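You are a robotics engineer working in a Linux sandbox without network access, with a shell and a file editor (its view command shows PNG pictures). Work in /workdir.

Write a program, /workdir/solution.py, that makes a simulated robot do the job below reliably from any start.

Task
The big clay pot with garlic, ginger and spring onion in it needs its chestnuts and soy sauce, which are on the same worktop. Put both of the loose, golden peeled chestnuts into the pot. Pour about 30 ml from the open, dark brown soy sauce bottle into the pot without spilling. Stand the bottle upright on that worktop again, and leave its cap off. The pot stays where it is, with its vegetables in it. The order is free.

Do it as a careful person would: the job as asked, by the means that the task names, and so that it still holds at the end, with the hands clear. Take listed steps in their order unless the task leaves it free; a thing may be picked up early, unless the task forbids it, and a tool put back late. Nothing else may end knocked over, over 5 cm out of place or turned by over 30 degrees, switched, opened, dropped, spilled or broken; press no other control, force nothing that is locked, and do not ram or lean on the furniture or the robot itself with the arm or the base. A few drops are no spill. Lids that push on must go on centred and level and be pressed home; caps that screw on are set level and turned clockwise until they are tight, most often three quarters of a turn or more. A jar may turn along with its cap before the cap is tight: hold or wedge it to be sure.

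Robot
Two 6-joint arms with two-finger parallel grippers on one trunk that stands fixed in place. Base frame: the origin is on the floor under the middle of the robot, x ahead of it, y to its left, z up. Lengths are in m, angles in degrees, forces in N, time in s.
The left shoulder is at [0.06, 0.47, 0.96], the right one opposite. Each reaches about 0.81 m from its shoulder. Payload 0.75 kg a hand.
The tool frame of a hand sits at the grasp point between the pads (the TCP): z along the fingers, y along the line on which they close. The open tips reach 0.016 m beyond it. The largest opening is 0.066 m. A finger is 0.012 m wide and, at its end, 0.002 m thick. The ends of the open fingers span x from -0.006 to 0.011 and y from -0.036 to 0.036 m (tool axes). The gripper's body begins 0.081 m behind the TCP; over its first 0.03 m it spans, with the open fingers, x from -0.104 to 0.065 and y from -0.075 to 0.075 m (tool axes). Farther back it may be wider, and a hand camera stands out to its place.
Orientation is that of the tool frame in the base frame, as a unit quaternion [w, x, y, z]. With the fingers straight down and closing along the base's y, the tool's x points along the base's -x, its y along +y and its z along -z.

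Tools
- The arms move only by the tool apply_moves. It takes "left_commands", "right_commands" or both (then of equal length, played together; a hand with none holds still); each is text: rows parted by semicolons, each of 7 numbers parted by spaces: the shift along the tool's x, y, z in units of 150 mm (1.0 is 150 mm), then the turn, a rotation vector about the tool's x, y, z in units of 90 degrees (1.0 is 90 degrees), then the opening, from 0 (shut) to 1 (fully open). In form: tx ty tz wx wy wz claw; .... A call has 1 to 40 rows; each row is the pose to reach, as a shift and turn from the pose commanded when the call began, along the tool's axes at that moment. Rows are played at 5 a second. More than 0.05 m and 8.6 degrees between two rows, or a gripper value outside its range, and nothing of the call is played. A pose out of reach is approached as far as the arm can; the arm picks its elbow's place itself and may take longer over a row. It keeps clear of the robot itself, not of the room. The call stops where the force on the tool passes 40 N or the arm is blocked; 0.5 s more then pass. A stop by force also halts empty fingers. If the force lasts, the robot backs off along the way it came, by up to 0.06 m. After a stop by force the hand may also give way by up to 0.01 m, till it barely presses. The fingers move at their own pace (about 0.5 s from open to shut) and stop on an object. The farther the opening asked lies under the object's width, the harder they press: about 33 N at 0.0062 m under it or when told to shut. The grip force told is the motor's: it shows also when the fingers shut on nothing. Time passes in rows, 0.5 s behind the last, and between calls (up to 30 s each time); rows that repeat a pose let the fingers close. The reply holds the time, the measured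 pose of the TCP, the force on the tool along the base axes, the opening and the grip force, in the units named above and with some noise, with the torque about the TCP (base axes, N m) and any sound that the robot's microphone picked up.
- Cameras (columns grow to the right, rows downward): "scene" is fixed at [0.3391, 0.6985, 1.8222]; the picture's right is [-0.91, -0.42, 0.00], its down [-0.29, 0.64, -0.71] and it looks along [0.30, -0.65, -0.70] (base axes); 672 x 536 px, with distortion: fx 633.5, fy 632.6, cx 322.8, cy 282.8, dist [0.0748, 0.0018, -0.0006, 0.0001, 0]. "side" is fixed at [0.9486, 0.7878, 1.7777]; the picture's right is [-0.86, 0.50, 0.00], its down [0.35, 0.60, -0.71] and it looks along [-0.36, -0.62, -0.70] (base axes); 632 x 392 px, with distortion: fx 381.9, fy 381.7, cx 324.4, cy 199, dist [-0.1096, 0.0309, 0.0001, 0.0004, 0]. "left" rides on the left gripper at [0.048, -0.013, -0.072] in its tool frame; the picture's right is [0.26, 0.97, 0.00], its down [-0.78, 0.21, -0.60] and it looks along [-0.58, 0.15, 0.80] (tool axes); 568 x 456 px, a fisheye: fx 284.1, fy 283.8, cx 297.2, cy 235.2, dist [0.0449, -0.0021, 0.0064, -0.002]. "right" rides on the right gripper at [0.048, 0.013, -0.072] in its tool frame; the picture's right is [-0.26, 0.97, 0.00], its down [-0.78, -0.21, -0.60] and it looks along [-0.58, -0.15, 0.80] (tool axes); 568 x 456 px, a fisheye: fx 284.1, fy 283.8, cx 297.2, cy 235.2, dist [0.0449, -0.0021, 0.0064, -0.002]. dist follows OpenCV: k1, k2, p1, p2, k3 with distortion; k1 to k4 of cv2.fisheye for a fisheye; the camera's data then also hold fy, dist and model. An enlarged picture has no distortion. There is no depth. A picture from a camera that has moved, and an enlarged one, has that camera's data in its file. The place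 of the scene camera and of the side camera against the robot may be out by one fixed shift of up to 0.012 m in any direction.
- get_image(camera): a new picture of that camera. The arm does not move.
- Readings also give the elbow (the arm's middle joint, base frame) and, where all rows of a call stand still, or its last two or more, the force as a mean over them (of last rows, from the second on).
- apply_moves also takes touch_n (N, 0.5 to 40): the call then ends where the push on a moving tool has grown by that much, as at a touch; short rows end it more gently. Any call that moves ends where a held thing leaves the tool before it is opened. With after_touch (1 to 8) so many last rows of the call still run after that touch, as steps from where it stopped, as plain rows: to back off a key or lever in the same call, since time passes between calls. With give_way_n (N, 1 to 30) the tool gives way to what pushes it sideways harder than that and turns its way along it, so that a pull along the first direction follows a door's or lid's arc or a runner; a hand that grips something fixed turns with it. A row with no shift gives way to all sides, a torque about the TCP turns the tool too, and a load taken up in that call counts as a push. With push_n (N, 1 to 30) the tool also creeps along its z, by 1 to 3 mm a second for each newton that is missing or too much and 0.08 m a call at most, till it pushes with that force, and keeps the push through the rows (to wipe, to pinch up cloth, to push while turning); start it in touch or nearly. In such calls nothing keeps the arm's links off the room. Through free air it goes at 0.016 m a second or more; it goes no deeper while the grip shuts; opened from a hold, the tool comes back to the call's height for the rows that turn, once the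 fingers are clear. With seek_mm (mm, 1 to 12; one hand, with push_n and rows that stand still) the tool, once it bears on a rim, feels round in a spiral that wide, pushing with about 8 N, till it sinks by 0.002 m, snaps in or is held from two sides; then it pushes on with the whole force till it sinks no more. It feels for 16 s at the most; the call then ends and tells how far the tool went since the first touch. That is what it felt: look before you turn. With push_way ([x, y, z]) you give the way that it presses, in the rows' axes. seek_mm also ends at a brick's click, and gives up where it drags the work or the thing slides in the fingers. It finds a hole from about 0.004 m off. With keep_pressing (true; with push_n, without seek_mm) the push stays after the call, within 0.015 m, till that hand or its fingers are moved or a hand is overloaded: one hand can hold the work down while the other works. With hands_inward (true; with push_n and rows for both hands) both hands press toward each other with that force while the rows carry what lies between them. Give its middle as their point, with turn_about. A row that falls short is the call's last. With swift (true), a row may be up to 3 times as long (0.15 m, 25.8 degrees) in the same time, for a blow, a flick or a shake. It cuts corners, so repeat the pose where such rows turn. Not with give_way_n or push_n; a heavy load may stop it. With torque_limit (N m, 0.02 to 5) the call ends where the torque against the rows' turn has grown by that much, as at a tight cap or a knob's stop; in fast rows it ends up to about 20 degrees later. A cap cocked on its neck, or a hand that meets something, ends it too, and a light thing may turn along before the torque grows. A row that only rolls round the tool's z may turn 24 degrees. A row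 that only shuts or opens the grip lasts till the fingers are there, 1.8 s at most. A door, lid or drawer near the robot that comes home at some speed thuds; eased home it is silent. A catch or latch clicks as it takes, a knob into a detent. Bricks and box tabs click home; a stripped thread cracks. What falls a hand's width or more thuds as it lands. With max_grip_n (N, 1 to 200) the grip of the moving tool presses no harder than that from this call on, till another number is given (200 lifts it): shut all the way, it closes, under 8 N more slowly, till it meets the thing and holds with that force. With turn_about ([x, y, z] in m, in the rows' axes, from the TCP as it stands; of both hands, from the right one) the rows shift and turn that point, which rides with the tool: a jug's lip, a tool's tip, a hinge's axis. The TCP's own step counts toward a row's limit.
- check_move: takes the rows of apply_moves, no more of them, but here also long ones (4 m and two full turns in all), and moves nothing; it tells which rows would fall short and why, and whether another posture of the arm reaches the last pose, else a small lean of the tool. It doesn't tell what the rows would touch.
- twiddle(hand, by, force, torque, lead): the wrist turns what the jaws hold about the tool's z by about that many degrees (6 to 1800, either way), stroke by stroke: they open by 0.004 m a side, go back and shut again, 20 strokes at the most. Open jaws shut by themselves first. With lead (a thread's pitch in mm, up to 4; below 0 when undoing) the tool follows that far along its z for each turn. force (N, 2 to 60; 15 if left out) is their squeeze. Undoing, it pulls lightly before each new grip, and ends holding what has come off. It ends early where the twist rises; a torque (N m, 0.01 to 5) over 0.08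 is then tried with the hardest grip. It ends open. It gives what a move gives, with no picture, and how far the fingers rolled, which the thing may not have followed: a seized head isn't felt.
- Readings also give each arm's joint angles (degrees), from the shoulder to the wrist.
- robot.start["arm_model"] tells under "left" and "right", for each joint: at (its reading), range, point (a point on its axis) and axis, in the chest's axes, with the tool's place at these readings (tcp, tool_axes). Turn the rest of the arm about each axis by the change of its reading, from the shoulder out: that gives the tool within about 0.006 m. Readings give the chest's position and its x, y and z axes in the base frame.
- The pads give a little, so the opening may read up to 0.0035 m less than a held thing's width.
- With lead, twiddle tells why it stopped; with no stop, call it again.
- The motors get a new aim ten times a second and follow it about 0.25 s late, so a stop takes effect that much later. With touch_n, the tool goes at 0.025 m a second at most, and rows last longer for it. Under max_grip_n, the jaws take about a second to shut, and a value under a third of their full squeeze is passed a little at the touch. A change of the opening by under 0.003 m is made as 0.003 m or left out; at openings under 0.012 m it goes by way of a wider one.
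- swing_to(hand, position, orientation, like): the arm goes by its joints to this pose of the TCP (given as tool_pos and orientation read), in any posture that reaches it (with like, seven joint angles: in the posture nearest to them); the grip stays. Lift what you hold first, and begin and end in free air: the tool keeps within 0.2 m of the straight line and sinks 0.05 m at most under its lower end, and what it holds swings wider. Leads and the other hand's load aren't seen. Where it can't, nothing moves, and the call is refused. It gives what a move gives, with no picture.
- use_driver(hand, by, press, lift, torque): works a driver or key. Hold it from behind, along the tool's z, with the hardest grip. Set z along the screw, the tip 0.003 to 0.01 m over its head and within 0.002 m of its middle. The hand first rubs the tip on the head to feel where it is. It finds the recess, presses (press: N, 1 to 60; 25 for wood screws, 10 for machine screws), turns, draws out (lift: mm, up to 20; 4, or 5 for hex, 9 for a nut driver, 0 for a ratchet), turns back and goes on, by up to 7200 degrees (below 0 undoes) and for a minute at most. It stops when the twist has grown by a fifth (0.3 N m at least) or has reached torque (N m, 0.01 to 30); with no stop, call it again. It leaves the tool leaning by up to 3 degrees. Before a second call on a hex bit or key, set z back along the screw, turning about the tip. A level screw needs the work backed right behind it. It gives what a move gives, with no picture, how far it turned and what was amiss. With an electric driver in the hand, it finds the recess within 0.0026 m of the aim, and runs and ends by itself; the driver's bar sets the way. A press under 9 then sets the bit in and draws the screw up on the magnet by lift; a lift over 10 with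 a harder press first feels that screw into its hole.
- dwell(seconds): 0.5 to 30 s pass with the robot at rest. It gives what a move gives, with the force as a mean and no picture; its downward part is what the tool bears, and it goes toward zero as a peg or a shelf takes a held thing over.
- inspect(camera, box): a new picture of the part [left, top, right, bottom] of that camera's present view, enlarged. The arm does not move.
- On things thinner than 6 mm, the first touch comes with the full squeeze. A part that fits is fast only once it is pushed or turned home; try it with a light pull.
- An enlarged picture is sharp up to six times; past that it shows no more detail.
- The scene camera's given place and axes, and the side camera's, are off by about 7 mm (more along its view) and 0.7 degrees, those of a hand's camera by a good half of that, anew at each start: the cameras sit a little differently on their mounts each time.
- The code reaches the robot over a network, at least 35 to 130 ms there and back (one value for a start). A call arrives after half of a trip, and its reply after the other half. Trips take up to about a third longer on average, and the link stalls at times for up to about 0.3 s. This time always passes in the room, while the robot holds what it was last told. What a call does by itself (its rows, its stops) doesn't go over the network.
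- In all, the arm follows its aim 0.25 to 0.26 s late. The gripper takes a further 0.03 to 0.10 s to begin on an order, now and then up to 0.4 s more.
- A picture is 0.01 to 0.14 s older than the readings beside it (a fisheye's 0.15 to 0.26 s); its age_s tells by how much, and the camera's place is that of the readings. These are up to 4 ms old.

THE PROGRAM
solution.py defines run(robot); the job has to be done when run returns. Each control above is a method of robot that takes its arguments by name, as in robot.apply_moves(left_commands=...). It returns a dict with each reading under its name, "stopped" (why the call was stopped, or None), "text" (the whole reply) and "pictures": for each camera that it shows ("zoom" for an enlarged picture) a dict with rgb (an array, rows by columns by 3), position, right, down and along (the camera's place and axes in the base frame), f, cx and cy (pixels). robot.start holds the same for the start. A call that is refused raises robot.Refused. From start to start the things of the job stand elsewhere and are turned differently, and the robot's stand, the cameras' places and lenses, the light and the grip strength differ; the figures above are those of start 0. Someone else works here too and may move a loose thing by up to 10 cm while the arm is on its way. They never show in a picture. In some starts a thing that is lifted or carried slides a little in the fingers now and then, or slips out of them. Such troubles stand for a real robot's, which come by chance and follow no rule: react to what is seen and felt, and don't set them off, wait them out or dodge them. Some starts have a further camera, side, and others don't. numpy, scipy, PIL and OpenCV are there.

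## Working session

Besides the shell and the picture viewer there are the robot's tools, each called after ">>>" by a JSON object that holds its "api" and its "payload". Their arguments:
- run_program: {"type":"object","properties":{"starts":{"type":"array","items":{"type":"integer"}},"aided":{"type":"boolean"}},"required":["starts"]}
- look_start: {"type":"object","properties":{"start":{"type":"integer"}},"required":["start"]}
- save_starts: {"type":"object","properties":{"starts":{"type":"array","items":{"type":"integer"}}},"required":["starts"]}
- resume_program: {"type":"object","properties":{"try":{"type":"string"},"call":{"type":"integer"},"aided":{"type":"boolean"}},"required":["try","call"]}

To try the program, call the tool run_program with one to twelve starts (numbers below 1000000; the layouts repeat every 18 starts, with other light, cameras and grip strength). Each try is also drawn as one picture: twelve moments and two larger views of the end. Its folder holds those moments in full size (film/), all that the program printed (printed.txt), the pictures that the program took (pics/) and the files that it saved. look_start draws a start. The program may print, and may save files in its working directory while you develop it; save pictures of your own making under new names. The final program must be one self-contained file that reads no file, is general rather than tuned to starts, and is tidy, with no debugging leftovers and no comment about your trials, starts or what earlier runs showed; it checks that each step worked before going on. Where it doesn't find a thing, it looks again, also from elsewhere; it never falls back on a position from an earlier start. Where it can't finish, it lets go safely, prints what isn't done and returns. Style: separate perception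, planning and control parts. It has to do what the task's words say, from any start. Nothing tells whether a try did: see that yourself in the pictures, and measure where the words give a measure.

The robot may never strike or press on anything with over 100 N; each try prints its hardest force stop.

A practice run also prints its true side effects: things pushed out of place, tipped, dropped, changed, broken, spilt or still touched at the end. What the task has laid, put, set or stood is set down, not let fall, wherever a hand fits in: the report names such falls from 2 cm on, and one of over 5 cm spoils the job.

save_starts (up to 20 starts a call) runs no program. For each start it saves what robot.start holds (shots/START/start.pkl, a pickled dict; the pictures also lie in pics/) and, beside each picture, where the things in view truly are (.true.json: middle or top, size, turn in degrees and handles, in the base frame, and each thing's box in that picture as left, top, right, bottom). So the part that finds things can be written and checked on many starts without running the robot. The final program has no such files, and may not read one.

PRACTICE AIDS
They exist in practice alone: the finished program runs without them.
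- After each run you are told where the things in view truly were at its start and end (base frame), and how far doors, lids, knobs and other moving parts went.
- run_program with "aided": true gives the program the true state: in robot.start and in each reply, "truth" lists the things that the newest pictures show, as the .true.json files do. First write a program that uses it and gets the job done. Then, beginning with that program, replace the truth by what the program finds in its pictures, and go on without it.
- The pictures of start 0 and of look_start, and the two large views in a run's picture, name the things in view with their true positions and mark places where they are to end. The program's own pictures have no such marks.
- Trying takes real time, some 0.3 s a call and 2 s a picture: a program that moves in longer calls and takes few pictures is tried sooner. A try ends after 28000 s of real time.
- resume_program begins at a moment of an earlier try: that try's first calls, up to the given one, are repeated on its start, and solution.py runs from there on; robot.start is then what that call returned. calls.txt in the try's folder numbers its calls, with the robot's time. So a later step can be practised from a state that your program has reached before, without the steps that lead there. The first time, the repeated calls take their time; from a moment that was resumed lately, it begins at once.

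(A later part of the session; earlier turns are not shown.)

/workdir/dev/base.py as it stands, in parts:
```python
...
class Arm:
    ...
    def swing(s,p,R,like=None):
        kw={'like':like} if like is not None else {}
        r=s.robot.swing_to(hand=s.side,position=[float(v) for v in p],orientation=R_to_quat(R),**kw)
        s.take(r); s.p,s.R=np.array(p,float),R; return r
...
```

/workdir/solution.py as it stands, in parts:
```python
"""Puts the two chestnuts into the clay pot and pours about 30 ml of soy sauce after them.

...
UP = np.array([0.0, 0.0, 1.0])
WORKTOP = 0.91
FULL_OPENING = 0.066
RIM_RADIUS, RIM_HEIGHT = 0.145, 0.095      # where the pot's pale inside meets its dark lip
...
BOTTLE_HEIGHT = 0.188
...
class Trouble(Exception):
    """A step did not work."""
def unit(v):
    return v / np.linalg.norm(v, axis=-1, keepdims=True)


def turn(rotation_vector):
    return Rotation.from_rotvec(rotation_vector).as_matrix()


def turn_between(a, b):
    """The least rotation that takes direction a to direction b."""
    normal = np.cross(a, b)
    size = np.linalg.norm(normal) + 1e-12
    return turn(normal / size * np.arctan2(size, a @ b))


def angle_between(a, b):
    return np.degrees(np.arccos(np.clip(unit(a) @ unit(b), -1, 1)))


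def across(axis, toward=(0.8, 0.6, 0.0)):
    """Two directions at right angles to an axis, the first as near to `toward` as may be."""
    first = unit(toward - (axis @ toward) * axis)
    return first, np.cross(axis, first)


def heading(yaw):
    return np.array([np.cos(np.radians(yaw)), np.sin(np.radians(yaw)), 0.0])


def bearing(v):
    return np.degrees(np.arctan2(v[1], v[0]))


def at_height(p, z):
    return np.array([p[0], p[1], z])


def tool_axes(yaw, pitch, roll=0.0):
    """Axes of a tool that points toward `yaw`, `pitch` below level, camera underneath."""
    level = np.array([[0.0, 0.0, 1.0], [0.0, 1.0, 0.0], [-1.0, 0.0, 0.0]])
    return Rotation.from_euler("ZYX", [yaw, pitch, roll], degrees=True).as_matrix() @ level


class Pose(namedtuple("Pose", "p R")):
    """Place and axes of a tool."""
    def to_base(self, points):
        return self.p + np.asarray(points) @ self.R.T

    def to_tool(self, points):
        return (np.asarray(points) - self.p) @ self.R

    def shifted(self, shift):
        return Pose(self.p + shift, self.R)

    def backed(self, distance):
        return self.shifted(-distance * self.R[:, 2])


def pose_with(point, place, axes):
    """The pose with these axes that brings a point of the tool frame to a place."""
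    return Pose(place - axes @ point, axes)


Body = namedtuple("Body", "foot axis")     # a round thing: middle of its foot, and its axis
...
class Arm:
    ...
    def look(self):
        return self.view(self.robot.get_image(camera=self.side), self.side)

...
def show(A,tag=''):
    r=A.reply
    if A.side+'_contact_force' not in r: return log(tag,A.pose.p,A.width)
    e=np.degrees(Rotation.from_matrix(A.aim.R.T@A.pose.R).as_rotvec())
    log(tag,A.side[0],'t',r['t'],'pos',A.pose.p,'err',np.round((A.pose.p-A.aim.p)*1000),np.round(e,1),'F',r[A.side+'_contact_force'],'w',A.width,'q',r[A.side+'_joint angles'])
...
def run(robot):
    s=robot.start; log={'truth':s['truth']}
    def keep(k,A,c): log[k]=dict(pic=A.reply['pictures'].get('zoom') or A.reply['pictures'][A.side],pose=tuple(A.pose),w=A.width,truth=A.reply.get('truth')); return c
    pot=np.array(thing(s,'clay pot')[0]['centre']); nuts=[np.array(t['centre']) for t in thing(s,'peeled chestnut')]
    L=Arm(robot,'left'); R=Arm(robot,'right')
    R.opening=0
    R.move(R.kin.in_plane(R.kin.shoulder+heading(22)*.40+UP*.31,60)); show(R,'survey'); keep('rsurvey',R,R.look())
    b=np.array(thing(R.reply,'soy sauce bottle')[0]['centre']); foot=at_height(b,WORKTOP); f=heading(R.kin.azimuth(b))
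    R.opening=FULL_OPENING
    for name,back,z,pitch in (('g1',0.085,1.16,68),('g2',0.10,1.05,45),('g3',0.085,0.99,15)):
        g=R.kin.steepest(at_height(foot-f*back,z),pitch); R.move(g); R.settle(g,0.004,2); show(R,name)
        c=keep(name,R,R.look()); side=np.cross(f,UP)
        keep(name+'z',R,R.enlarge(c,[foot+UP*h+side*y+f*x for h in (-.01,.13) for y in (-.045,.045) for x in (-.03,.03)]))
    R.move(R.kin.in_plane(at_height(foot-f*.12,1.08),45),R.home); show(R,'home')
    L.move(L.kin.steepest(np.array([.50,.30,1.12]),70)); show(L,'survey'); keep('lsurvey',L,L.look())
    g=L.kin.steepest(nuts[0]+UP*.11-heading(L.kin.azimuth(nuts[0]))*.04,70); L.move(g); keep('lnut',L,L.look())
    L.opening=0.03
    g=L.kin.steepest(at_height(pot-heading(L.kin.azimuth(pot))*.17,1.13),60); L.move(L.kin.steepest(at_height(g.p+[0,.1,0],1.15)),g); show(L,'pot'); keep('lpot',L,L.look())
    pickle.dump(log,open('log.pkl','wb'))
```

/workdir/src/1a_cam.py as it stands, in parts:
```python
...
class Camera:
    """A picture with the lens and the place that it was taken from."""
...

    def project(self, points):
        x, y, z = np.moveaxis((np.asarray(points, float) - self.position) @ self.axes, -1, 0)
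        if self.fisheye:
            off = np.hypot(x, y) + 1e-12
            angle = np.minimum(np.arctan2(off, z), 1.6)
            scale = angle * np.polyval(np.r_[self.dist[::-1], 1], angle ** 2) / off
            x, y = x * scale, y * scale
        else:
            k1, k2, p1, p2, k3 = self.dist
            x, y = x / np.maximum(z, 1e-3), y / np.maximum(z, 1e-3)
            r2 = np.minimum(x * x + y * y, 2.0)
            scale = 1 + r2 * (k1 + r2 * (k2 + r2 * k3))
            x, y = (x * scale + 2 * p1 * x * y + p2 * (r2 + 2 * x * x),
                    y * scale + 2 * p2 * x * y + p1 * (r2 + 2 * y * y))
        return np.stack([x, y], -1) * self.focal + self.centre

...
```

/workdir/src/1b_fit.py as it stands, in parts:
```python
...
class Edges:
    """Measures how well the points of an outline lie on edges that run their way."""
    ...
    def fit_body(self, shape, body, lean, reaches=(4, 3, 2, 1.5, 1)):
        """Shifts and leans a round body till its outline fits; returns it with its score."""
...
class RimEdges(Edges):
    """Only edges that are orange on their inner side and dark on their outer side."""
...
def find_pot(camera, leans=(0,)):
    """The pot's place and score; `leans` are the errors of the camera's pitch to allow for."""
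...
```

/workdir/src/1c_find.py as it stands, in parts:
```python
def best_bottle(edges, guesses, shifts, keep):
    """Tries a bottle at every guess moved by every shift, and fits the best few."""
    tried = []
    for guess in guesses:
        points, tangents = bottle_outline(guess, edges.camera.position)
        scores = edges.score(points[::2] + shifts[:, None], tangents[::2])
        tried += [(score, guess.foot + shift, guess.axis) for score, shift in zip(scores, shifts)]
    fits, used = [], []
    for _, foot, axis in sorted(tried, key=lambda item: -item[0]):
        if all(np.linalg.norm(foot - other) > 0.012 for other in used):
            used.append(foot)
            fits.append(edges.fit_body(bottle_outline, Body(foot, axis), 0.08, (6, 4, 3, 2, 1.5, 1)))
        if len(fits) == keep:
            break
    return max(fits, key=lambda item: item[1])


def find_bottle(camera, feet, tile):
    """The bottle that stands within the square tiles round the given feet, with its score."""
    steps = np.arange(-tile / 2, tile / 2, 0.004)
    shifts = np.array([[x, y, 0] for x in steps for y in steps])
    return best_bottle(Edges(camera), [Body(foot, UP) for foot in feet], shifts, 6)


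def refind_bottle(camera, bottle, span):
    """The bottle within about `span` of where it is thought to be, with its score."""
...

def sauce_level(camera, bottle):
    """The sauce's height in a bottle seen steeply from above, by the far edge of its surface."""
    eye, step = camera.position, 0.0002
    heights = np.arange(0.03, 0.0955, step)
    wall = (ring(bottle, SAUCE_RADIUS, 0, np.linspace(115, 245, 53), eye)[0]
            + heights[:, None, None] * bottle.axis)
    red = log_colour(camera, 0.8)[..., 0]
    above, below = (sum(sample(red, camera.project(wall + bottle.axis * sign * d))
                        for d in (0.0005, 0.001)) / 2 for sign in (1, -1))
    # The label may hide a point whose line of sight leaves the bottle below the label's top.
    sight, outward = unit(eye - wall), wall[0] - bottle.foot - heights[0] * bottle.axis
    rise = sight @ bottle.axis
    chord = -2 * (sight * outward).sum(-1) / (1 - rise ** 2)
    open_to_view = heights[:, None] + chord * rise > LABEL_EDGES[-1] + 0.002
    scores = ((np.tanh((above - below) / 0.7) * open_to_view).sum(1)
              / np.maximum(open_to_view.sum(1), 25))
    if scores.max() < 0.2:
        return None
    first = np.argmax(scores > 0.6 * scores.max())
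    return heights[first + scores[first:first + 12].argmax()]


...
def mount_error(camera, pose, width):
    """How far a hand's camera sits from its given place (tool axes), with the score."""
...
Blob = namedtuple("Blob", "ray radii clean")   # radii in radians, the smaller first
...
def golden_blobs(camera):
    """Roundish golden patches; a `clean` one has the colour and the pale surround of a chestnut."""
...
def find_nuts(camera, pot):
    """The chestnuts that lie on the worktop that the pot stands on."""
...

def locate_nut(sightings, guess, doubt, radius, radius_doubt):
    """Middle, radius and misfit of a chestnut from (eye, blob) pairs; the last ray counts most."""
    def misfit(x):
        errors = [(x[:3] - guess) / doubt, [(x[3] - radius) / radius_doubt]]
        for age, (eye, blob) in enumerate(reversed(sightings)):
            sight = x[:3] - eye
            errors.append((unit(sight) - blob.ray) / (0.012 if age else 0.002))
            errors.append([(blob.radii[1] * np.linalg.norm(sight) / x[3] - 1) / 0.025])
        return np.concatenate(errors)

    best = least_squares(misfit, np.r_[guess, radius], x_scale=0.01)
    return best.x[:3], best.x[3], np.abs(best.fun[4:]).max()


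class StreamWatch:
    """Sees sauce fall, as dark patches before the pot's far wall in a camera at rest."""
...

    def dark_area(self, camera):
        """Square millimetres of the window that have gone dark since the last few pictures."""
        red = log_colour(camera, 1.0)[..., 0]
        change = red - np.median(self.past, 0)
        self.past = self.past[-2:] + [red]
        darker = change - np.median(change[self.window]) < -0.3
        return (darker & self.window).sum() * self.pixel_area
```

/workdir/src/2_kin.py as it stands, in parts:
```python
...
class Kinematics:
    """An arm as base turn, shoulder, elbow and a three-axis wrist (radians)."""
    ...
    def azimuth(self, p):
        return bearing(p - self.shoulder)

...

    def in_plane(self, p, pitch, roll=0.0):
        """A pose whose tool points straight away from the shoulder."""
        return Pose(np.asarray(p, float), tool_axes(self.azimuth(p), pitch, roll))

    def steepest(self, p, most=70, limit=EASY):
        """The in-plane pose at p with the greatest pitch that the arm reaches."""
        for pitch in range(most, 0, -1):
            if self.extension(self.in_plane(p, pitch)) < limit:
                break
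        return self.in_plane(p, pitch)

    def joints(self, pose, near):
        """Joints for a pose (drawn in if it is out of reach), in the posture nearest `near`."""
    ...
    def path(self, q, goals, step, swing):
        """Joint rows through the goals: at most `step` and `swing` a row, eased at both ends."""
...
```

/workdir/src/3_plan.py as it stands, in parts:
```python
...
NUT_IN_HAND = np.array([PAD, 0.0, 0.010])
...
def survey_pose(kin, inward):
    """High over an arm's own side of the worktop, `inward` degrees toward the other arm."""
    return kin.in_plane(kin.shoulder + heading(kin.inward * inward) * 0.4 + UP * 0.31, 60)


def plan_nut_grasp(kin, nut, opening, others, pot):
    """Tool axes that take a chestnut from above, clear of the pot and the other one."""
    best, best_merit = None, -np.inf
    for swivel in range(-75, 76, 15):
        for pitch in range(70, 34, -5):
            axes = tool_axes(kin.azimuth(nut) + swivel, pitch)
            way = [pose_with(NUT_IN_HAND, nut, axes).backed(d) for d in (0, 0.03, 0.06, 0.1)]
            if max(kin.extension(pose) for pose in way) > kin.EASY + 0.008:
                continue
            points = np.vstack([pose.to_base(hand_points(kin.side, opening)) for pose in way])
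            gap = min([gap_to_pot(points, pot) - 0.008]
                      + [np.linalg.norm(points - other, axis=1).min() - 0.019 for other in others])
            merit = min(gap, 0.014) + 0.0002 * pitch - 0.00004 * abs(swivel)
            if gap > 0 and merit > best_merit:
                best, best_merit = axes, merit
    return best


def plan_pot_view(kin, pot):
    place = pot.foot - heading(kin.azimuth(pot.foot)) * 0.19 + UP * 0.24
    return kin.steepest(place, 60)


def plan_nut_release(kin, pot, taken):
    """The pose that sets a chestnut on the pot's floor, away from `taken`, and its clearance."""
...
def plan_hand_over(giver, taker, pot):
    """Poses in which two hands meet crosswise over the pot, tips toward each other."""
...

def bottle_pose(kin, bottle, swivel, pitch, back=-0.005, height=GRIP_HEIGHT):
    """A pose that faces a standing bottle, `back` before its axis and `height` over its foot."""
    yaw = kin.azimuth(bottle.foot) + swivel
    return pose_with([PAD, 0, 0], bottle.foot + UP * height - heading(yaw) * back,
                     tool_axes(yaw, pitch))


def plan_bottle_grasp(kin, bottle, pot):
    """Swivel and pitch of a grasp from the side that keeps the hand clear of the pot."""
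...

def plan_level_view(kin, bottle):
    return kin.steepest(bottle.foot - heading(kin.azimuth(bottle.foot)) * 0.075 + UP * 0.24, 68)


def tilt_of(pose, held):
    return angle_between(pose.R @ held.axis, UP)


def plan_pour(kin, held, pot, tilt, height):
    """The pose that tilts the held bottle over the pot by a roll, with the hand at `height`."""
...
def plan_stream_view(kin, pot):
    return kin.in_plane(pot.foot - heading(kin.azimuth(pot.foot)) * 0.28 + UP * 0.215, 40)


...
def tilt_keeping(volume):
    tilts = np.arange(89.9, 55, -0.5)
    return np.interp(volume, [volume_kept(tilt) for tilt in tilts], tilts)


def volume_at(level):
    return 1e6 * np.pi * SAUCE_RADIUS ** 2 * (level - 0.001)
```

```bash
cd /workdir && python3 - <<'EOF'
import re
p='src/2_kin.py'; s=open(p).read()
s=s.replace('''    def in_plane(self, p, pitch, roll=0.0):''','''    def about_wrist(self, pose, rotation):
        axes = rotation @ pose.R
        return Pose(pose.p + self.HAND * (axes[:, 2] - pose.R[:, 2]), axes)

    def swivel(self, pose):
        """By how much a tool points aside from straight away from the shoulder."""
        return bearing(pose.R[:, 2]) - self.azimuth(pose.p)

    def in_plane(self, p, pitch, roll=0.0):''')
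open(p,'w').write(s)

p='src/1c_find.py'; s=open(p).read()
s=s.replace('''def locate_nut(''','''def nut_blob(camera, nut, gate):
    """The patch of a chestnut's size whose ray passes nearest to `nut`, if within `gate`."""
    sight = nut - camera.position
    distance = np.linalg.norm(sight)
    blobs = [(np.linalg.norm(blob.ray * distance - sight), blob) for blob in golden_blobs(camera)
             if 0.011 < blob.radii[1] * distance < 0.027]
    miss, blob = min(blobs, key=lambda item: item[0], default=(np.inf, None))
    return blob if miss < gate else None


def locate_nut(''')
s=s.replace('''def sauce_level(''','''def bottle_corners(bottle, eye):
    side = across(bottle.axis, eye - bottle.foot)[1]
    return [bottle.foot + bottle.axis * z + side * y + np.cross(side, bottle.axis) * x
            for z, reach in ((-0.005, 0.035), (0.11, 0.04), (BOTTLE_HEIGHT, 0.022))
            for x in (-reach, reach) for y in (-reach, reach)]


def sauce_level(''')
open(p,'w').write(s)

p='src/3_plan.py'; s=open(p).read()
s=s.replace('''def plan_nut_grasp(''','''def raised(kin, p, z):
    """A pose at height z over p, or nearer the shoulder where p is too far out for that."""
    reach = min(np.linalg.norm((p - kin.shoulder)[:2]), 0.66)
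    return kin.steepest(at_height(kin.shoulder + heading(kin.azimuth(p)) * reach, z), 65)


def plan_nut_grasp(''')
s=s.replace('''def bottle_pose(''','''def plan_bottle_search(kin, pot, tile):
    """Middles of the tiles of worktop on an arm's side of the pot that the arm can reach."""
    feet = [pot.foot + [x, -kin.inward * y, 0] for x in np.arange(-0.14, 0.3, tile)
            for y in np.arange(0, 0.6, tile)]
    return [foot for foot in feet if np.linalg.norm(foot - pot.foot) > RIM_RADIUS
            and np.linalg.norm(foot - kin.shoulder) < 0.8]


def bottle_pose(''')
s=s.replace('''def plan_level_view(kin, bottle):
    return kin.steepest(bottle.foot - heading(kin.azimuth(bottle.foot)) * 0.075 + UP * 0.24, 68)''','''def plan_level_view(kin, bottle, back):
    return kin.steepest(bottle.foot - heading(kin.azimuth(bottle.foot)) * back + UP * 0.24, 68)''')
s=s.replace('''def plan_pot_view(kin, pot):
    place = pot.foot - heading(kin.azimuth(pot.foot)) * 0.19 + UP * 0.24''','''def plan_pot_view(kin, pot, back):
    place = pot.foot - heading(kin.azimuth(pot.foot)) * back + UP * 0.24''')
open(p,'w').write(s)
EOF
cat > src/4_ctrl.py <<'EOF'
# ======================================================================================
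# Control
# ======================================================================================

class Arm:
    """One arm: `aim` is the pose it was told, `pose` its reading put right by what it has seen."""

    def __init__(self, robot, side):
        self.robot, self.side = robot, side
        self.kin = Kinematics(robot.start, side)
        self.tilt = np.eye(3)              # how the hand lies against its reading, about the wrist
        self.mount_error, self.mount_score = np.zeros(3), 0.0
        self.pot = None                    # the pot as this arm last saw it
        self.read(robot.start)
        self.home = self.pose
        self.adopt_reading()
        self.aim_known = True
        self.opening = min(self.width, FULL_OPENING)

    def read(self, reply):
        w, x, y, z = reply[self.side + "_orientation"]
        self.reading = Pose(np.array(reply[self.side + "_tool_pos"]),
                            Rotation.from_quat([x, y, z, w]).as_matrix())
        self.width = reply[self.side + "_grip_width"]
        mirror = 1 if self.side == "right" else -1
        angles = np.radians(reply[self.side + "_joint angles"])
        self.q_read = angles[[0, 1, 3, 4, 5, 6]] * [mirror, 1, 1, mirror, 1, mirror]
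        return reply

    @property
    def pose(self):
        return self.kin.about_wrist(self.reading, self.tilt)

    def adopt_reading(self):
        self.aim, self.q = self.reading, self.kin.joints(self.reading, self.q_read)
        self.aim_known = False

    def regain_aim(self):
        """After a stop the pose that the arm holds is in doubt: this names one outright."""
        if not self.aim_known:
            x, y, z, w = Rotation.from_matrix(self.aim.R).as_quat().tolist()
            self.read(self.robot.swing_to(hand=self.side, position=self.aim.p.tolist(),
                                          orientation=[w, x, y, z]))
            self.q, self.aim_known = self.kin.joints(self.aim, self.q_read), True

    def play(self, joint_rows, **options):
        """Sends joint rows as tool rows; a call that stops short raises Trouble."""
        for first in range(0, len(joint_rows), 40):
            batch = joint_rows[first:first + 40]
            poses = [self.kin.pose(q) for q in batch]
            rows = [np.r_[self.aim.to_tool(pose.p) / 0.15,
                          Rotation.from_matrix(self.aim.R.T @ pose.R).as_rotvec() / (np.pi / 2),
                          self.opening / FULL_OPENING] for pose in poses]
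            text = ";".join(" ".join("%.5f" % v for v in row) for row in rows)
            reply = self.read(self.robot.apply_moves(**{self.side + "_commands": text}, **options))
            if reply["stopped"]:
                self.adopt_reading()
                raise Trouble("the %s arm stopped: %s" % (self.side, reply["stopped"]))
            self.aim, self.q = poses[-1], batch[-1]

    def follow(self, *aims, step=0.035, swing=7.0):
        self.play(self.kin.path(self.q, aims, step, swing))

    def calmed(self, aim, goal):
        """A straight wrist would whirl round to follow a small turn out of the arm's plane."""
        if abs(self.kin.swivel(goal)) < 0.5 and abs(self.kin.joints(aim, self.q)[4]) < 0.45:
            return Pose(aim.p, turn(-UP * np.radians(self.kin.swivel(aim))) @ aim.R)
        return aim

    def move(self, *goals, **pace):
        self.follow(*(self.calmed(self.kin.about_wrist(goal, self.tilt.T), goal)
                      for goal in goals), **pace)

    def correction(self, goal, gain=1.0):
        """The aim that makes up for the difference between the hand's pose and a goal."""
        pose = self.pose
        aim = Pose(self.aim.p + gain * (goal.p - pose.p), self.aim.R @ pose.R.T @ goal.R)
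        return self.calmed(aim, goal)

    def settle(self, goal, within=0.002, tries=4, step=0.015):
        """Steps toward a goal till the soft joints have really got there; returns the miss."""
        gain, miss = 1.0, np.linalg.norm(goal.p - self.pose.p)
        for _ in range(tries):
            self.follow(self.correction(goal, gain), step=step, swing=4.0)
            before, miss = miss, np.linalg.norm(goal.p - self.pose.p)
            if miss < within:
                break
            gain = 1.8 if 0.6 * before < miss < 0.008 else 1.0
        return miss

    def nudge(self, shift, step=0.015):
        self.follow(self.calmed(self.aim.shifted(shift), self.aim), step=step)

    def set_jaws(self, opening, force=None):
        self.opening = float(np.clip(opening, 0, FULL_OPENING))
        self.play([self.q], **({"max_grip_n": force} if force else {}))

    def wait(self, seconds):
        self.read(self.robot.dwell(seconds=seconds))

    def view(self, picture):
        camera = Camera(picture)
        camera.position = camera.position + self.reading.R @ self.mount_error
        camera.swing(self.reading.backed(self.kin.HAND).p, self.tilt)
        return camera

    def look(self):
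        return self.view(self.robot.get_image(camera=self.side)["pictures"][self.side])

    def enlarge(self, camera, points):
        """An enlarged picture of the part of this hand's view that holds the points."""
        reply = self.robot.inspect(camera=self.side, box=camera.box(points))
        return self.view(reply["pictures"]["zoom"])

    def find_mount(self):
        """Measures where the camera sits by the open fingertips, till it has a sure result."""
        if self.mount_score < 0.75 and self.width > FULL_OPENING - 0.001:
            camera = self.look()
            camera.position = camera.position - self.pose.R @ self.mount_error
            error, score = mount_error(camera, self.pose, self.width)
            if score > max(self.mount_score, 0.5):
                self.mount_error, self.mount_score = error, score

    def level(self, body, camera):
        """Takes a standing thing's axis for the true vertical; returns the thing as it then lies."""
        extra, wrist = turn_between(body.axis, UP), self.reading.backed(self.kin.HAND).p
        self.tilt = extra @ self.tilt
        camera.swing(wrist, extra)
        return Body(wrist + extra @ (body.foot - wrist), UP)


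EOF
python3 - <<'EOF'
p='/workdir/src/1a_cam.py'; s=open(p).read()
s=s.replace('''    def project(self, points):''','''    def swing(self, pivot, rotation):
        self.position, self.axes = pivot + rotation @ (self.position - pivot), rotation @ self.axes

    def project(self, points):''')
open(p,'w').write(s)
EOF
cat > src/5_job.py <<'EOF'
# ======================================================================================
# The job
# ======================================================================================

NUTS, NUT_OPENING, NUT_FORCE = 2, 0.056, 14
DOSE, DOSE_SLACK = 30.0, 5.0
SURVEYS = (22, 8, 34)
LEANS = (-6, -3, 0, 3, 6)


def require(condition, complaint):
    if not condition:
        raise Trouble(complaint)


class Worktop:
    """What both parts of the job share: the arms, the pot and the ways to look and to withdraw."""

    def __init__(self, robot):
        self.robot = robot
        self.arms = [Arm(robot, "left"), Arm(robot, "right")]
        fixed = [find_pot(Camera(picture)) for name, picture in robot.start["pictures"].items()
                 if name in ("scene", "side")]
        pot, score = max(fixed, key=lambda item: item[1])
        for arm in self.arms:
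            arm.pot = Body(pot.foot, UP) if score > 0.6 else None

    def other(self, arm):
        return self.arms[arm is self.arms[0]]

    def see_pot(self, arm, camera):
        """Levels an arm and its picture by the pot's rim; False where the rim isn't clear."""
        pot, score = find_pot(camera, LEANS)
        if score < 0.5 or angle_between(pot.axis, UP) > 11:
            return False
        arm.pot = arm.level(pot, camera)
        return True

    def survey(self, arm, inward):
        """A picture of an arm's side of the worktop, or None where the pot is still unknown."""
        arm.opening = FULL_OPENING if arm.mount_score == 0 else 0
        arm.move(survey_pose(arm.kin, inward))
        if arm.opening:
            arm.find_mount()
            arm.set_jaws(0)
        camera = arm.look()
        return camera if self.see_pot(arm, camera) or arm.pot else None

    def withdraw(self, arm):
        """Takes a hand straight up, out of the way of everything on the worktop."""
        for _ in range(3):
            try:
                if arm.pose.p[2] < WORKTOP + 0.2:
                    arm.move(raised(arm.kin, arm.pose.p, WORKTOP + 0.23), step=0.02)
                return arm.regain_aim()
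            except (Trouble, self.robot.Refused) as trouble:
                print(trouble)

    def park(self):
        for arm in self.arms:
            self.withdraw(arm)
            try:
                arm.move(arm.home)
            except (Trouble, self.robot.Refused) as trouble:
                print(trouble)


class Chestnuts:
    """Takes the loose chestnuts one by one and lays them on the floor of the pot."""

    def __init__(self, worktop):
        self.worktop = worktop
        self.spots = []                    # where those in the pot lie, from its middle

    def do(self):
        """Returns what is left undone."""
        for _ in range(4 * NUTS):
            try:
                holder = next((arm for arm in self.worktop.arms if self.holds(arm)), None)
                if holder is None:
                    found = self.search(SURVEYS if len(self.spots) < NUTS else SURVEYS[:1])
                    if found is None:
                        break
                    holder = self.pick(*found)
                self.deliver(holder)
            except (Trouble, self.worktop.robot.Refused) as trouble:
                print("chestnut:", trouble)
                self.recover()
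        missing = NUTS - len(self.spots)
        return ["%d chestnut(s) not laid in the pot" % missing] if missing > 0 else []

    @staticmethod
    def holds(arm):
        return arm.opening == 0 and 0.016 < arm.width < 0.044

    def recover(self):
        for arm in self.worktop.arms:
            self.worktop.withdraw(arm)

    def search(self, surveys):
        for inward in surveys:
            for arm in self.worktop.arms:
                camera = self.worktop.survey(arm, inward)
                nuts = find_nuts(camera, arm.pot) if camera else []
                for nut in sorted(nuts, key=lambda p: np.linalg.norm(p - arm.kin.shoulder)):
                    if self.grasp_axes(arm, nut, nuts) is not None:
                        return arm, nut, nuts
        return None

    @staticmethod
    def grasp_axes(arm, nut, nuts):
        others = [other for other in nuts if other is not nut]
        return plan_nut_grasp(arm.kin, nut, NUT_OPENING, others, arm.pot)

    def pick(self, arm, nut, nuts):
        arm.opening = FULL_OPENING
        for _ in range(3):
            axes = self.grasp_axes(arm, nut, nuts)
            require(axes is not None, "no free way to it")
            arm.move(pose_with(NUT_IN_HAND, nut, axes).backed(0.12))
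            arm.find_mount()
            nuts, expected = find_nuts(arm.look(), arm.pot), nut
            require(nuts, "it is gone from its place")
            nut = min(nuts, key=lambda p: np.linalg.norm(p - expected))
            if np.linalg.norm(nut - expected) < 0.025:
                break
        arm.opening = NUT_OPENING
        self.take(arm, nut, axes, (0.11, 0.06, 0.03), 0.015)
        arm.move(arm.pose.backed(0.04), raised(arm.kin, nut, nut[2] + 0.2), step=0.025)
        require(self.holds(arm), "it slipped in the lift")
        return arm

    def take(self, arm, nut, axes, stages, doubt):
        """Closes in on a chestnut along the tool, aiming anew at each stage, and grips it."""
        guess, sightings, gate = nut, [], 2 * doubt
        for back in (*stages, 0, 0, 0):
            arm.settle(pose_with(NUT_IN_HAND, nut, axes).backed(back))
            camera = arm.look()
            blob = nut_blob(camera, nut, gate)
            require(blob, "it is not where the hand is going")
            sightings.append((camera.position, blob))
            nut, radius, misfit = locate_nut(sightings, guess, doubt, 0.017, 0.003)
            gate = 0.02
            if back == 0 and (abs(arm.pose.to_tool(nut) - NUT_IN_HAND) < [0.003, 0.004, 0.003]).all():
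                break
        arm.set_jaws(0, NUT_FORCE)
        require(self.holds(arm), "the fingers missed it")

    def deliver(self, arm):
        other = self.worktop.other(arm)
        if other.pot is None or other.mount_score == 0:
            self.worktop.survey(other, SURVEYS[0])
        own, theirs = (plan_nut_release(a.kin, a.pot, self.spots)[2] for a in (arm, other))
        if own < 0.003 and theirs > own + 0.004:
            self.hand_over(arm, other)
            arm = other
        self.lay_down(arm)

    def hand_over(self, giver, taker):
        giving, taking = plan_hand_over(giver.kin, taker.kin, giver.pot)
        between = taker.pot.foot - giver.pot.foot
        taker.opening = NUT_OPENING
        taker.move(taking.shifted(between).backed(0.14))
        giver.move(giving)
        giver.settle(giving, 0.005, 2)
        require(self.holds(giver), "it slipped on the way to the other hand")
        self.take(taker, giver.pose.to_base(NUT_IN_HAND) + between, taking.R,
                  (0.13, 0.07, 0.035), 0.03)
        giver.set_jaws(giver.width + 0.018)
        giver.nudge(-0.07 * giver.aim.R[:, 2])
        giver.move(survey_pose(giver.kin, SURVEYS[0]))
        taker.wait(0.5)
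        require(self.holds(taker), "it slipped from the other hand")

    def lay_down(self, arm):
        for back in (0.19, 0.24, 0.15):
            arm.move(plan_pot_view(arm.kin, arm.pot, back))
            if self.worktop.see_pot(arm, arm.look()):
                break
        else:
            raise Trouble("the pot's rim is not clear to see")
        goal = plan_nut_release(arm.kin, arm.pot, self.spots)[0]
        back = -0.04 * heading(arm.kin.azimuth(goal.p))
        over = arm.kin.steepest(at_height(goal.p + back, arm.pot.foot[2] + 0.15), 60, arm.kin.FAR)
        arm.move(over)
        arm.settle(over, 0.005, 2)
        camera = arm.look()
        pot, score = RimEdges(camera).fit_body(pot_outline, arm.pot, 0.02, (8, 6, 4, 3, 2, 1.5, 1))
        if score > 0.35:
            arm.pot = arm.level(pot, camera)
        goal, spot, _ = plan_nut_release(arm.kin, arm.pot, self.spots)
        near = arm.kin.steepest(goal.p + UP * 0.04 + back / 4, 65, arm.kin.FAR)
        arm.settle(near, 0.004, 3)
        arm.settle(goal, 0.004, 2, step=0.008)
        require(self.holds(arm), "it slipped over the pot")
        require(arm.pose.p[2] < goal.p[2] + 0.02, "the hand does not get down to the pot's floor")
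        arm.set_jaws(arm.width + 0.016)
        self.spots.append(spot)
        arm.move(near, over, plan_pot_view(arm.kin, arm.pot, 0.19), step=0.02)


class Sauce:
    """Pours by the tilt past the first drops, and measures the result on the standing bottle."""

    def __init__(self, worktop):
        self.worktop = worktop
        self.first_level, self.poured = None, 0.0

    def do(self):
        """Returns what is left undone."""
        arm = bottle = None
        for _ in range(7):
            try:
                if bottle is None:
                    arm, bottle = self.search()
                bottle, level = self.gauge(arm, bottle)
                self.first_level = self.first_level or level
                self.poured = volume_at(self.first_level) - volume_at(level)
                if self.poured > DOSE - DOSE_SLACK:
                    print("about %.0f ml of sauce poured" % self.poured)
                    return []
                bottle = self.serve(arm, bottle, volume_at(level), DOSE - self.poured)
            except (Trouble, self.worktop.robot.Refused) as trouble:
                print("sauce:", trouble)
                bottle = None
                if arm:
                    self.worktop.withdraw(arm)
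        return ["only about %.0f ml of sauce poured" % self.poured]

    def search(self):
        for inward in SURVEYS:
            for arm in reversed(self.worktop.arms):
                camera = self.worktop.survey(arm, inward)
                if camera:
                    bottle, score = find_bottle(camera, plan_bottle_search(arm.kin, arm.pot, 0.06), 0.06)
                    if score > 0.55:
                        return arm, Body(bottle.foot, UP)
        raise Trouble("the bottle is not to be seen")

    @staticmethod
    def see(arm, bottle, span):
        camera = arm.look()
        found, score = refind_bottle(camera, bottle, span)
        require(score > 0.5 and angle_between(found.axis, UP) < 8,
                "the bottle is not where the hand is going")
        return arm.level(found, camera), camera

    def gauge(self, arm, bottle):
        arm.opening, levels = FULL_OPENING, []
        for back in (0.075, 0.06, 0.09):
            arm.move(plan_level_view(arm.kin, bottle, back))
            arm.find_mount()
            bottle, camera = self.see(arm, bottle, 0.03)
            close = arm.enlarge(camera, bottle_corners(bottle, camera.position))
            fitted = Edges(close).fit_body(bottle_outline, bottle, 0.03, (8, 6, 4, 3, 2, 1.5, 1))[0]
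            levels.append(sauce_level(close, fitted))
        levels = [level for level in levels if level]
        require(levels, "the sauce's level is not clear to see")
        return bottle, np.median(levels)

    def serve(self, arm, bottle, volume, amount):
        """Takes the bottle, pours `amount` of the `volume` in it and stands it back."""
        watcher = self.worktop.other(arm)
        watcher.opening = 0
        watcher.move(plan_stream_view(watcher.kin, watcher.pot))
        self.worktop.see_pot(watcher, watcher.look())
        bottle, swivel, pitch = self.grasp(arm, bottle)
        grip, rest = arm.pose, arm.aim
        foot, axis = grip.to_tool(bottle.foot), grip.R.T @ UP
        held = Body(foot * [1, 0, 1], unit(axis * [1, 0, 1]))
        high = Pose(grip.p + UP * 0.18, tool_axes(bearing(grip.R[:, 2]), 30))
        arm.follow(rest.shifted(UP * 0.06), step=0.012)
        arm.move(high, step=0.015)
        arm.settle(high, 0.015, 2)
        arm.look()
        self.pour(arm, watcher, held, volume, amount)
        arm.move(high.shifted(UP * 0.02), step=0.015)
        arm.look()
        arm.follow(rest.shifted(UP * 0.05), step=0.015)
        arm.settle(grip.shifted(UP * 0.025), 0.003, 3, step=0.008)
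        arm.settle(grip.shifted(-UP * 0.004), 0.006, 2, step=0.005)
        arm.look()
        arm.set_jaws(FULL_OPENING)
        arm.move(bottle_pose(arm.kin, bottle, swivel, pitch, 0.085), step=0.015)
        arm.move(bottle_pose(arm.kin, bottle, swivel, 45, 0.1, 0.14))
        return bottle

    def grasp(self, arm, bottle):
        plan = plan_bottle_grasp(arm.kin, bottle, arm.pot)
        require(plan, "no free way to the bottle")
        swivel, pitch = plan
        arm.move(bottle_pose(arm.kin, bottle, swivel, 45, 0.1, 0.14))
        bottle = self.see(arm, bottle, 0.03)[0]
        for back, span in ((0.085, 0.03), (0.045, 0.012), (-0.005, 0.006)):
            arm.settle(bottle_pose(arm.kin, bottle, swivel, pitch, back))
            bottle = self.see(arm, bottle, span)[0]
        arm.set_jaws(0, 200)
        require(0.047 < arm.width < 0.056, "the fingers missed the bottle")
        return bottle, swivel, pitch

    def pour(self, arm, watcher, held, volume, amount):
        kin, pot = arm.kin, arm.pot
        start = tilt_keeping(volume) - 6
        way = [plan_pour(kin, held, pot, tilt, height) for tilt, height in ((20, 0.27), (60, 0.23))]
        arm.move(way[0], step=0.015)
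        arm.look()
        arm.move(way[1], step=0.015, swing=5.0)
        arm.look()
        goal = plan_pour(kin, held, pot, start - 4, 0.18)
        arm.settle(goal, 0.005, 3, step=0.01)
        arm.look()
        spot = watcher.pot.foot + goal.to_base(held.foot + held.axis * BOTTLE_HEIGHT) - pot.foot
        wide = watcher.look()
        box = [at_height(spot, watcher.pot.foot[2]) + [x, y, z]
               for x in (-0.05, 0.05) for y in (-0.05, 0.05) for z in (0.05, 0.2)]
        watch = StreamWatch(watcher.enlarge(wide, box), watcher.pot, spot)

        def tip(angle):
            arm.play([arm.q - np.r_[np.zeros(5), kin.inward * np.radians(angle)]])
            return tilt_of(arm.pose, held)

        dry = tip(4)
        while True:
            tilt = tip(0.5)
            if watch.dark_area(watcher.enlarge(wide, box)) > 6:
                break
            require(tilt < start + 14, "no sauce comes")
            dry = tilt
        end = (dry + tilt) / 2 + tilt_keeping(volume - amount) - tilt_keeping(volume)
        while tilt < end - 0.2:
            tilt = tip(0.4)
            watch.dark_area(watcher.enlarge(wide, box))
        for _ in range(5):
            arm.wait(1.0)
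            watch.dark_area(watcher.enlarge(wide, box))
        tip(-8)
        tip(-8)
        arm.move(way[1], way[0], step=0.015, swing=5.0)
        watcher.move(survey_pose(watcher.kin, SURVEYS[0]))


def run(robot):
    worktop = Worktop(robot)
    undone = Chestnuts(worktop).do() + Sauce(worktop).do()
    worktop.park()
    print("Not done: " + "; ".join(undone) if undone else "Done.")
EOF
cat > dev/trace.py <<'EOF'


# ---- development tracing (not part of the solution) ----
import time as _time
_S={'n':0,'t':0,'truth':None}
def _fmt(x):
    if isinstance(x,Body): return 'Body(%s ax %s)'%(np.round(x.foot,4),np.round(np.degrees(x.axis[:2]),1)) if x.axis[2]>.9 else 'Body(%s %s)'%(np.round(x.foot,4),np.round(x.axis,3))
    if isinstance(x,Pose): return 'Pose(%s y%.0f p%.0f)'%(np.round(x.p,4),bearing(x.R[:,2]),np.degrees(np.arcsin(-x.R[2,2])))
    if isinstance(x,Blob): return 'Blob(%s %s)'%(np.round(x.radii,4),x.clean)
    if isinstance(x,(tuple,list)): return '('+', '.join(_fmt(v) for v in x)+')'
    if isinstance(x,np.ndarray) and x.shape==(3,3): return 'axes(y%.0f p%.0f)'%(bearing(x[:,2]),np.degrees(np.arcsin(-x[2,2])))
    if isinstance(x,(np.ndarray,float,np.floating)): return str(np.round(x,4))
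    if isinstance(x,Arm): return x.side
    if isinstance(x,Camera): return 'cam'
    return str(x)
def log(*a):
    with open('log.txt','a') as f: f.write(' '.join(_fmt(x) for x in a)+'\n')
def _wrap(name):
    f=globals()[name]
    def g(*a,**k):
        t=_time.process_time(); r=f(*a,**k); log('   ',name,r,'(%.1fs)'%(_time.process_time()-t) if _time.process_time()-t>.5 else ''); return r
    globals()[name]=g
for _n in 'find_pot find_bottle refind_bottle sauce_level mount_error find_nuts locate_nut nut_blob plan_nut_release plan_bottle_grasp'.split(): _wrap(_n)
def _wrapm(cls,name,enter=True,leave=False):
    f=getattr(cls,name)
    def g(self,*a,**k):
        if enter: log('==',name,*[x for x in a if not isinstance(x,list)][:4])
        r=f(self,*a,**k)
        if leave: log('   ',name,'->',r)
        return r
    setattr(cls,name,g)
for _c,_ns in ((Worktop,'survey withdraw park'),(Chestnuts,'pick take hand_over lay_down'),(Sauce,'gauge serve grasp pour')):
    for _n in _ns.split(): _wrapm(_c,_n)
_wrapm(StreamWatch,'dark_area',False,True); _wrapm(RimEdges,'fit_body',False,False)
_lev=Arm.level
def _level(self,body,camera):
    r=_lev(self,body,camera); log('    level',self,r,'tilt',np.round(np.degrees(Rotation.from_matrix(self.tilt).as_rotvec()),1),'in tool',np.round(self.pose.to_tool(r.foot+UP*.078)*1000,1)); return r
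Arm.level=_level
_tilt_of=tilt_of
_play=Arm.play
def _p(self,rows,**k):
    try: _play(self,rows,**k)
    finally:
        r=_S['last']; e=np.degrees(Rotation.from_matrix(self.aim.R.T@self.reading.R).as_rotvec())
        log(' #%d t%.0f'%(_S['n'],r['t']),self.side[0],'n%d'%len(rows),self.pose,'err',np.round((self.reading.p-self.aim.p)*1000),np.round(e,1),'F',np.round(r[self.side+'_contact_force']),'w',self.width,'q',np.round(np.degrees(self.q_read),1),r['stopped'] or '')
Arm.play=_p
class _Robot:
    def __init__(s,r): s._r=r; s.start=r.start; s.Refused=r.Refused
    def __getattr__(s,n):
        f=getattr(s._r,n)
        def g(**k):
            r=f(**k); _S['n']+=1; _S['last']=r
            if n in('get_image','inspect'):
                tr=[(t['name'][:9],t['centre'],t.get('tilt','')) for t in r.get('truth',[]) if t['name'] in('peeled chestnut','soy sauce bottle','clay pot')]
                log(' #%d'%_S['n'],n,k.get('camera'),*([str(tr).replace("'","")] if tr!=_S['truth'] and tr else [])); _S['truth']=tr
            else:
                extra=[l for l in r['text'].split('\n') if 'sound' in l.lower() or 'hear' in l.lower()]
                if extra: log('   SOUND',*extra)
            return r
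        return g
_run=run
_print=print
def print(*a): log('PRINT',*a); _print(*a)
def run(robot): _run(_Robot(robot))
EOF
cat > mk.sh <<'EOF'
#!/bin/sh
# mk.sh [extra files]: builds solution.py
cd /workdir; cat src/*.py "$@" > solution.py; python3 -m py_compile solution.py && rm -rf __pycache__
EOF
chmod +x mk.sh; ./mk.sh dev/trace.py; tail -c 200 src/3_plan.py; grep -n "^class Arm" -B6 solution.py | head
```

```text
    tilts = np.arange(89.9, 55, -0.5)
    return np.interp(volume, [volume_kept(tilt) for tilt in tilts], tilts)


def volume_at(level):
    return 1e6 * np.pi * SAUCE_RADIUS ** 2 * (level - 0.001)


770-
771-
772-# ======================================================================================
773-# Control
774-# ======================================================================================
775-
776:class Arm:
```

>>> {"api": "run_program", "payload": {"starts": [4], "aided": true}}

```text
start 4: the program ran to its end; ended at 298 s after 242 calls; force stops 2, the hardest at 40 N; side effects: soy sauce tipped; soy sauce is still touched; picture: runs/012_start4/film.png
truly, at the start (base frame, m): peeled chestnut middle [0.575, 0.329, 0.921], turned 51.0 degrees; clay pot middle [0.62, 0.02, 0.965], turned 180.0 degrees; peeled chestnut middle [0.658, 0.301, 0.921], turned -107.0 degrees; soy sauce bottle middle [0.559, -0.244, 1.004], turned -115.0 degrees; sink unit worktop top [0.808, 0.033, 0.91], turned -90.0 degrees; rear left burner knob middle [0.413, -0.521, 0.866], turned to 0.0 degrees (shut 0.0, open 270.0); front left burner knob middle [0.413, -0.404, 0.866], turned to 0.0 degrees (shut 0.0, open 270.0); oven dial middle [0.413, -0.658, 0.866], turned to 0.0 degrees (shut 0.0, open 270.0); medium burner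 cap middle [0.598, -0.428, 0.918], turned -180.0 degrees
truly, at the end (base frame, m): peeled chestnut middle [0.658, 0.026, 0.938], turned 28.0 degrees; clay pot middle [0.62, 0.02, 0.965], turned -180.0 degrees; peeled chestnut middle [0.619, -0.012, 0.932], turned -115.0 degrees; soy sauce bottle middle [0.318, -0.471, 1.161], turned -98.0 degrees; sink unit worktop top [0.808, 0.033, 0.91], turned -90.0 degrees; rear left burner knob middle [0.413, -0.521, 0.866], turned to 0.0 degrees (shut 0.0, open 270.0); front left burner knob middle [0.413, -0.404, 0.866], turned to 0.0 degrees (shut 0.0, open 270.0); oven dial middle [0.413, -0.658, 0.866], turned to 0.0 degrees (shut 0.0, open 270.0); medium burner cap middle [0.598, -0.428, 0.918], turned -180.0 degrees; rear right burner knob middle [0.413, -0.795, 0.866], turned to 0.0 degrees (shut 0.0, open 270.0)
truly, parts that move: rear left burner knob turns from 0 (shut) to 270 (open) degrees: 0 at the start, 0 to 0 on the way, 0 at the end; front left burner knob turns from 0 (shut) to 270 (open) degrees: 0 at the start, 0 to 0 on the way, 0 at the end; oven dial turns from 0 (shut) to 270 (open) degrees: 0 at the start, 0 to 0 on the way, 0 at the end; kettle lid turns from 0 (shut) to 82 (open) degrees: -0 at the start, -0 to -0 on the way, -0 at the end; kettle switch turns from 0 (shut) to 14 (open) degrees: 0 at the start, 0 to 0 on the way, 0 at the end; rear right burner knob turns from 0 (shut) to 270 (open) degrees: 0 at the start, 0 to 0 on the way, 0 at the end
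sauce: the right arm stopped: stopped in row 4 (right hand): the force on the tool passed its limit at 40 N (the readings are from after the stop); the commanded pose is now the measured one
sauce: the right arm stopped: stopped in row 4 (right hand): the force on the tool passed its limit at 40 N (the readings are from after the stop); the commanded pose is now the measured one
sauce: the bottle is not to be seen
sauce: the bottle is not to be seen
sauce: the bottle is not to be seen
sauce: the bottle is not to be seen
sauce: the bottle is not to be seen
Not done: only about 0 ml of sauce poured
```

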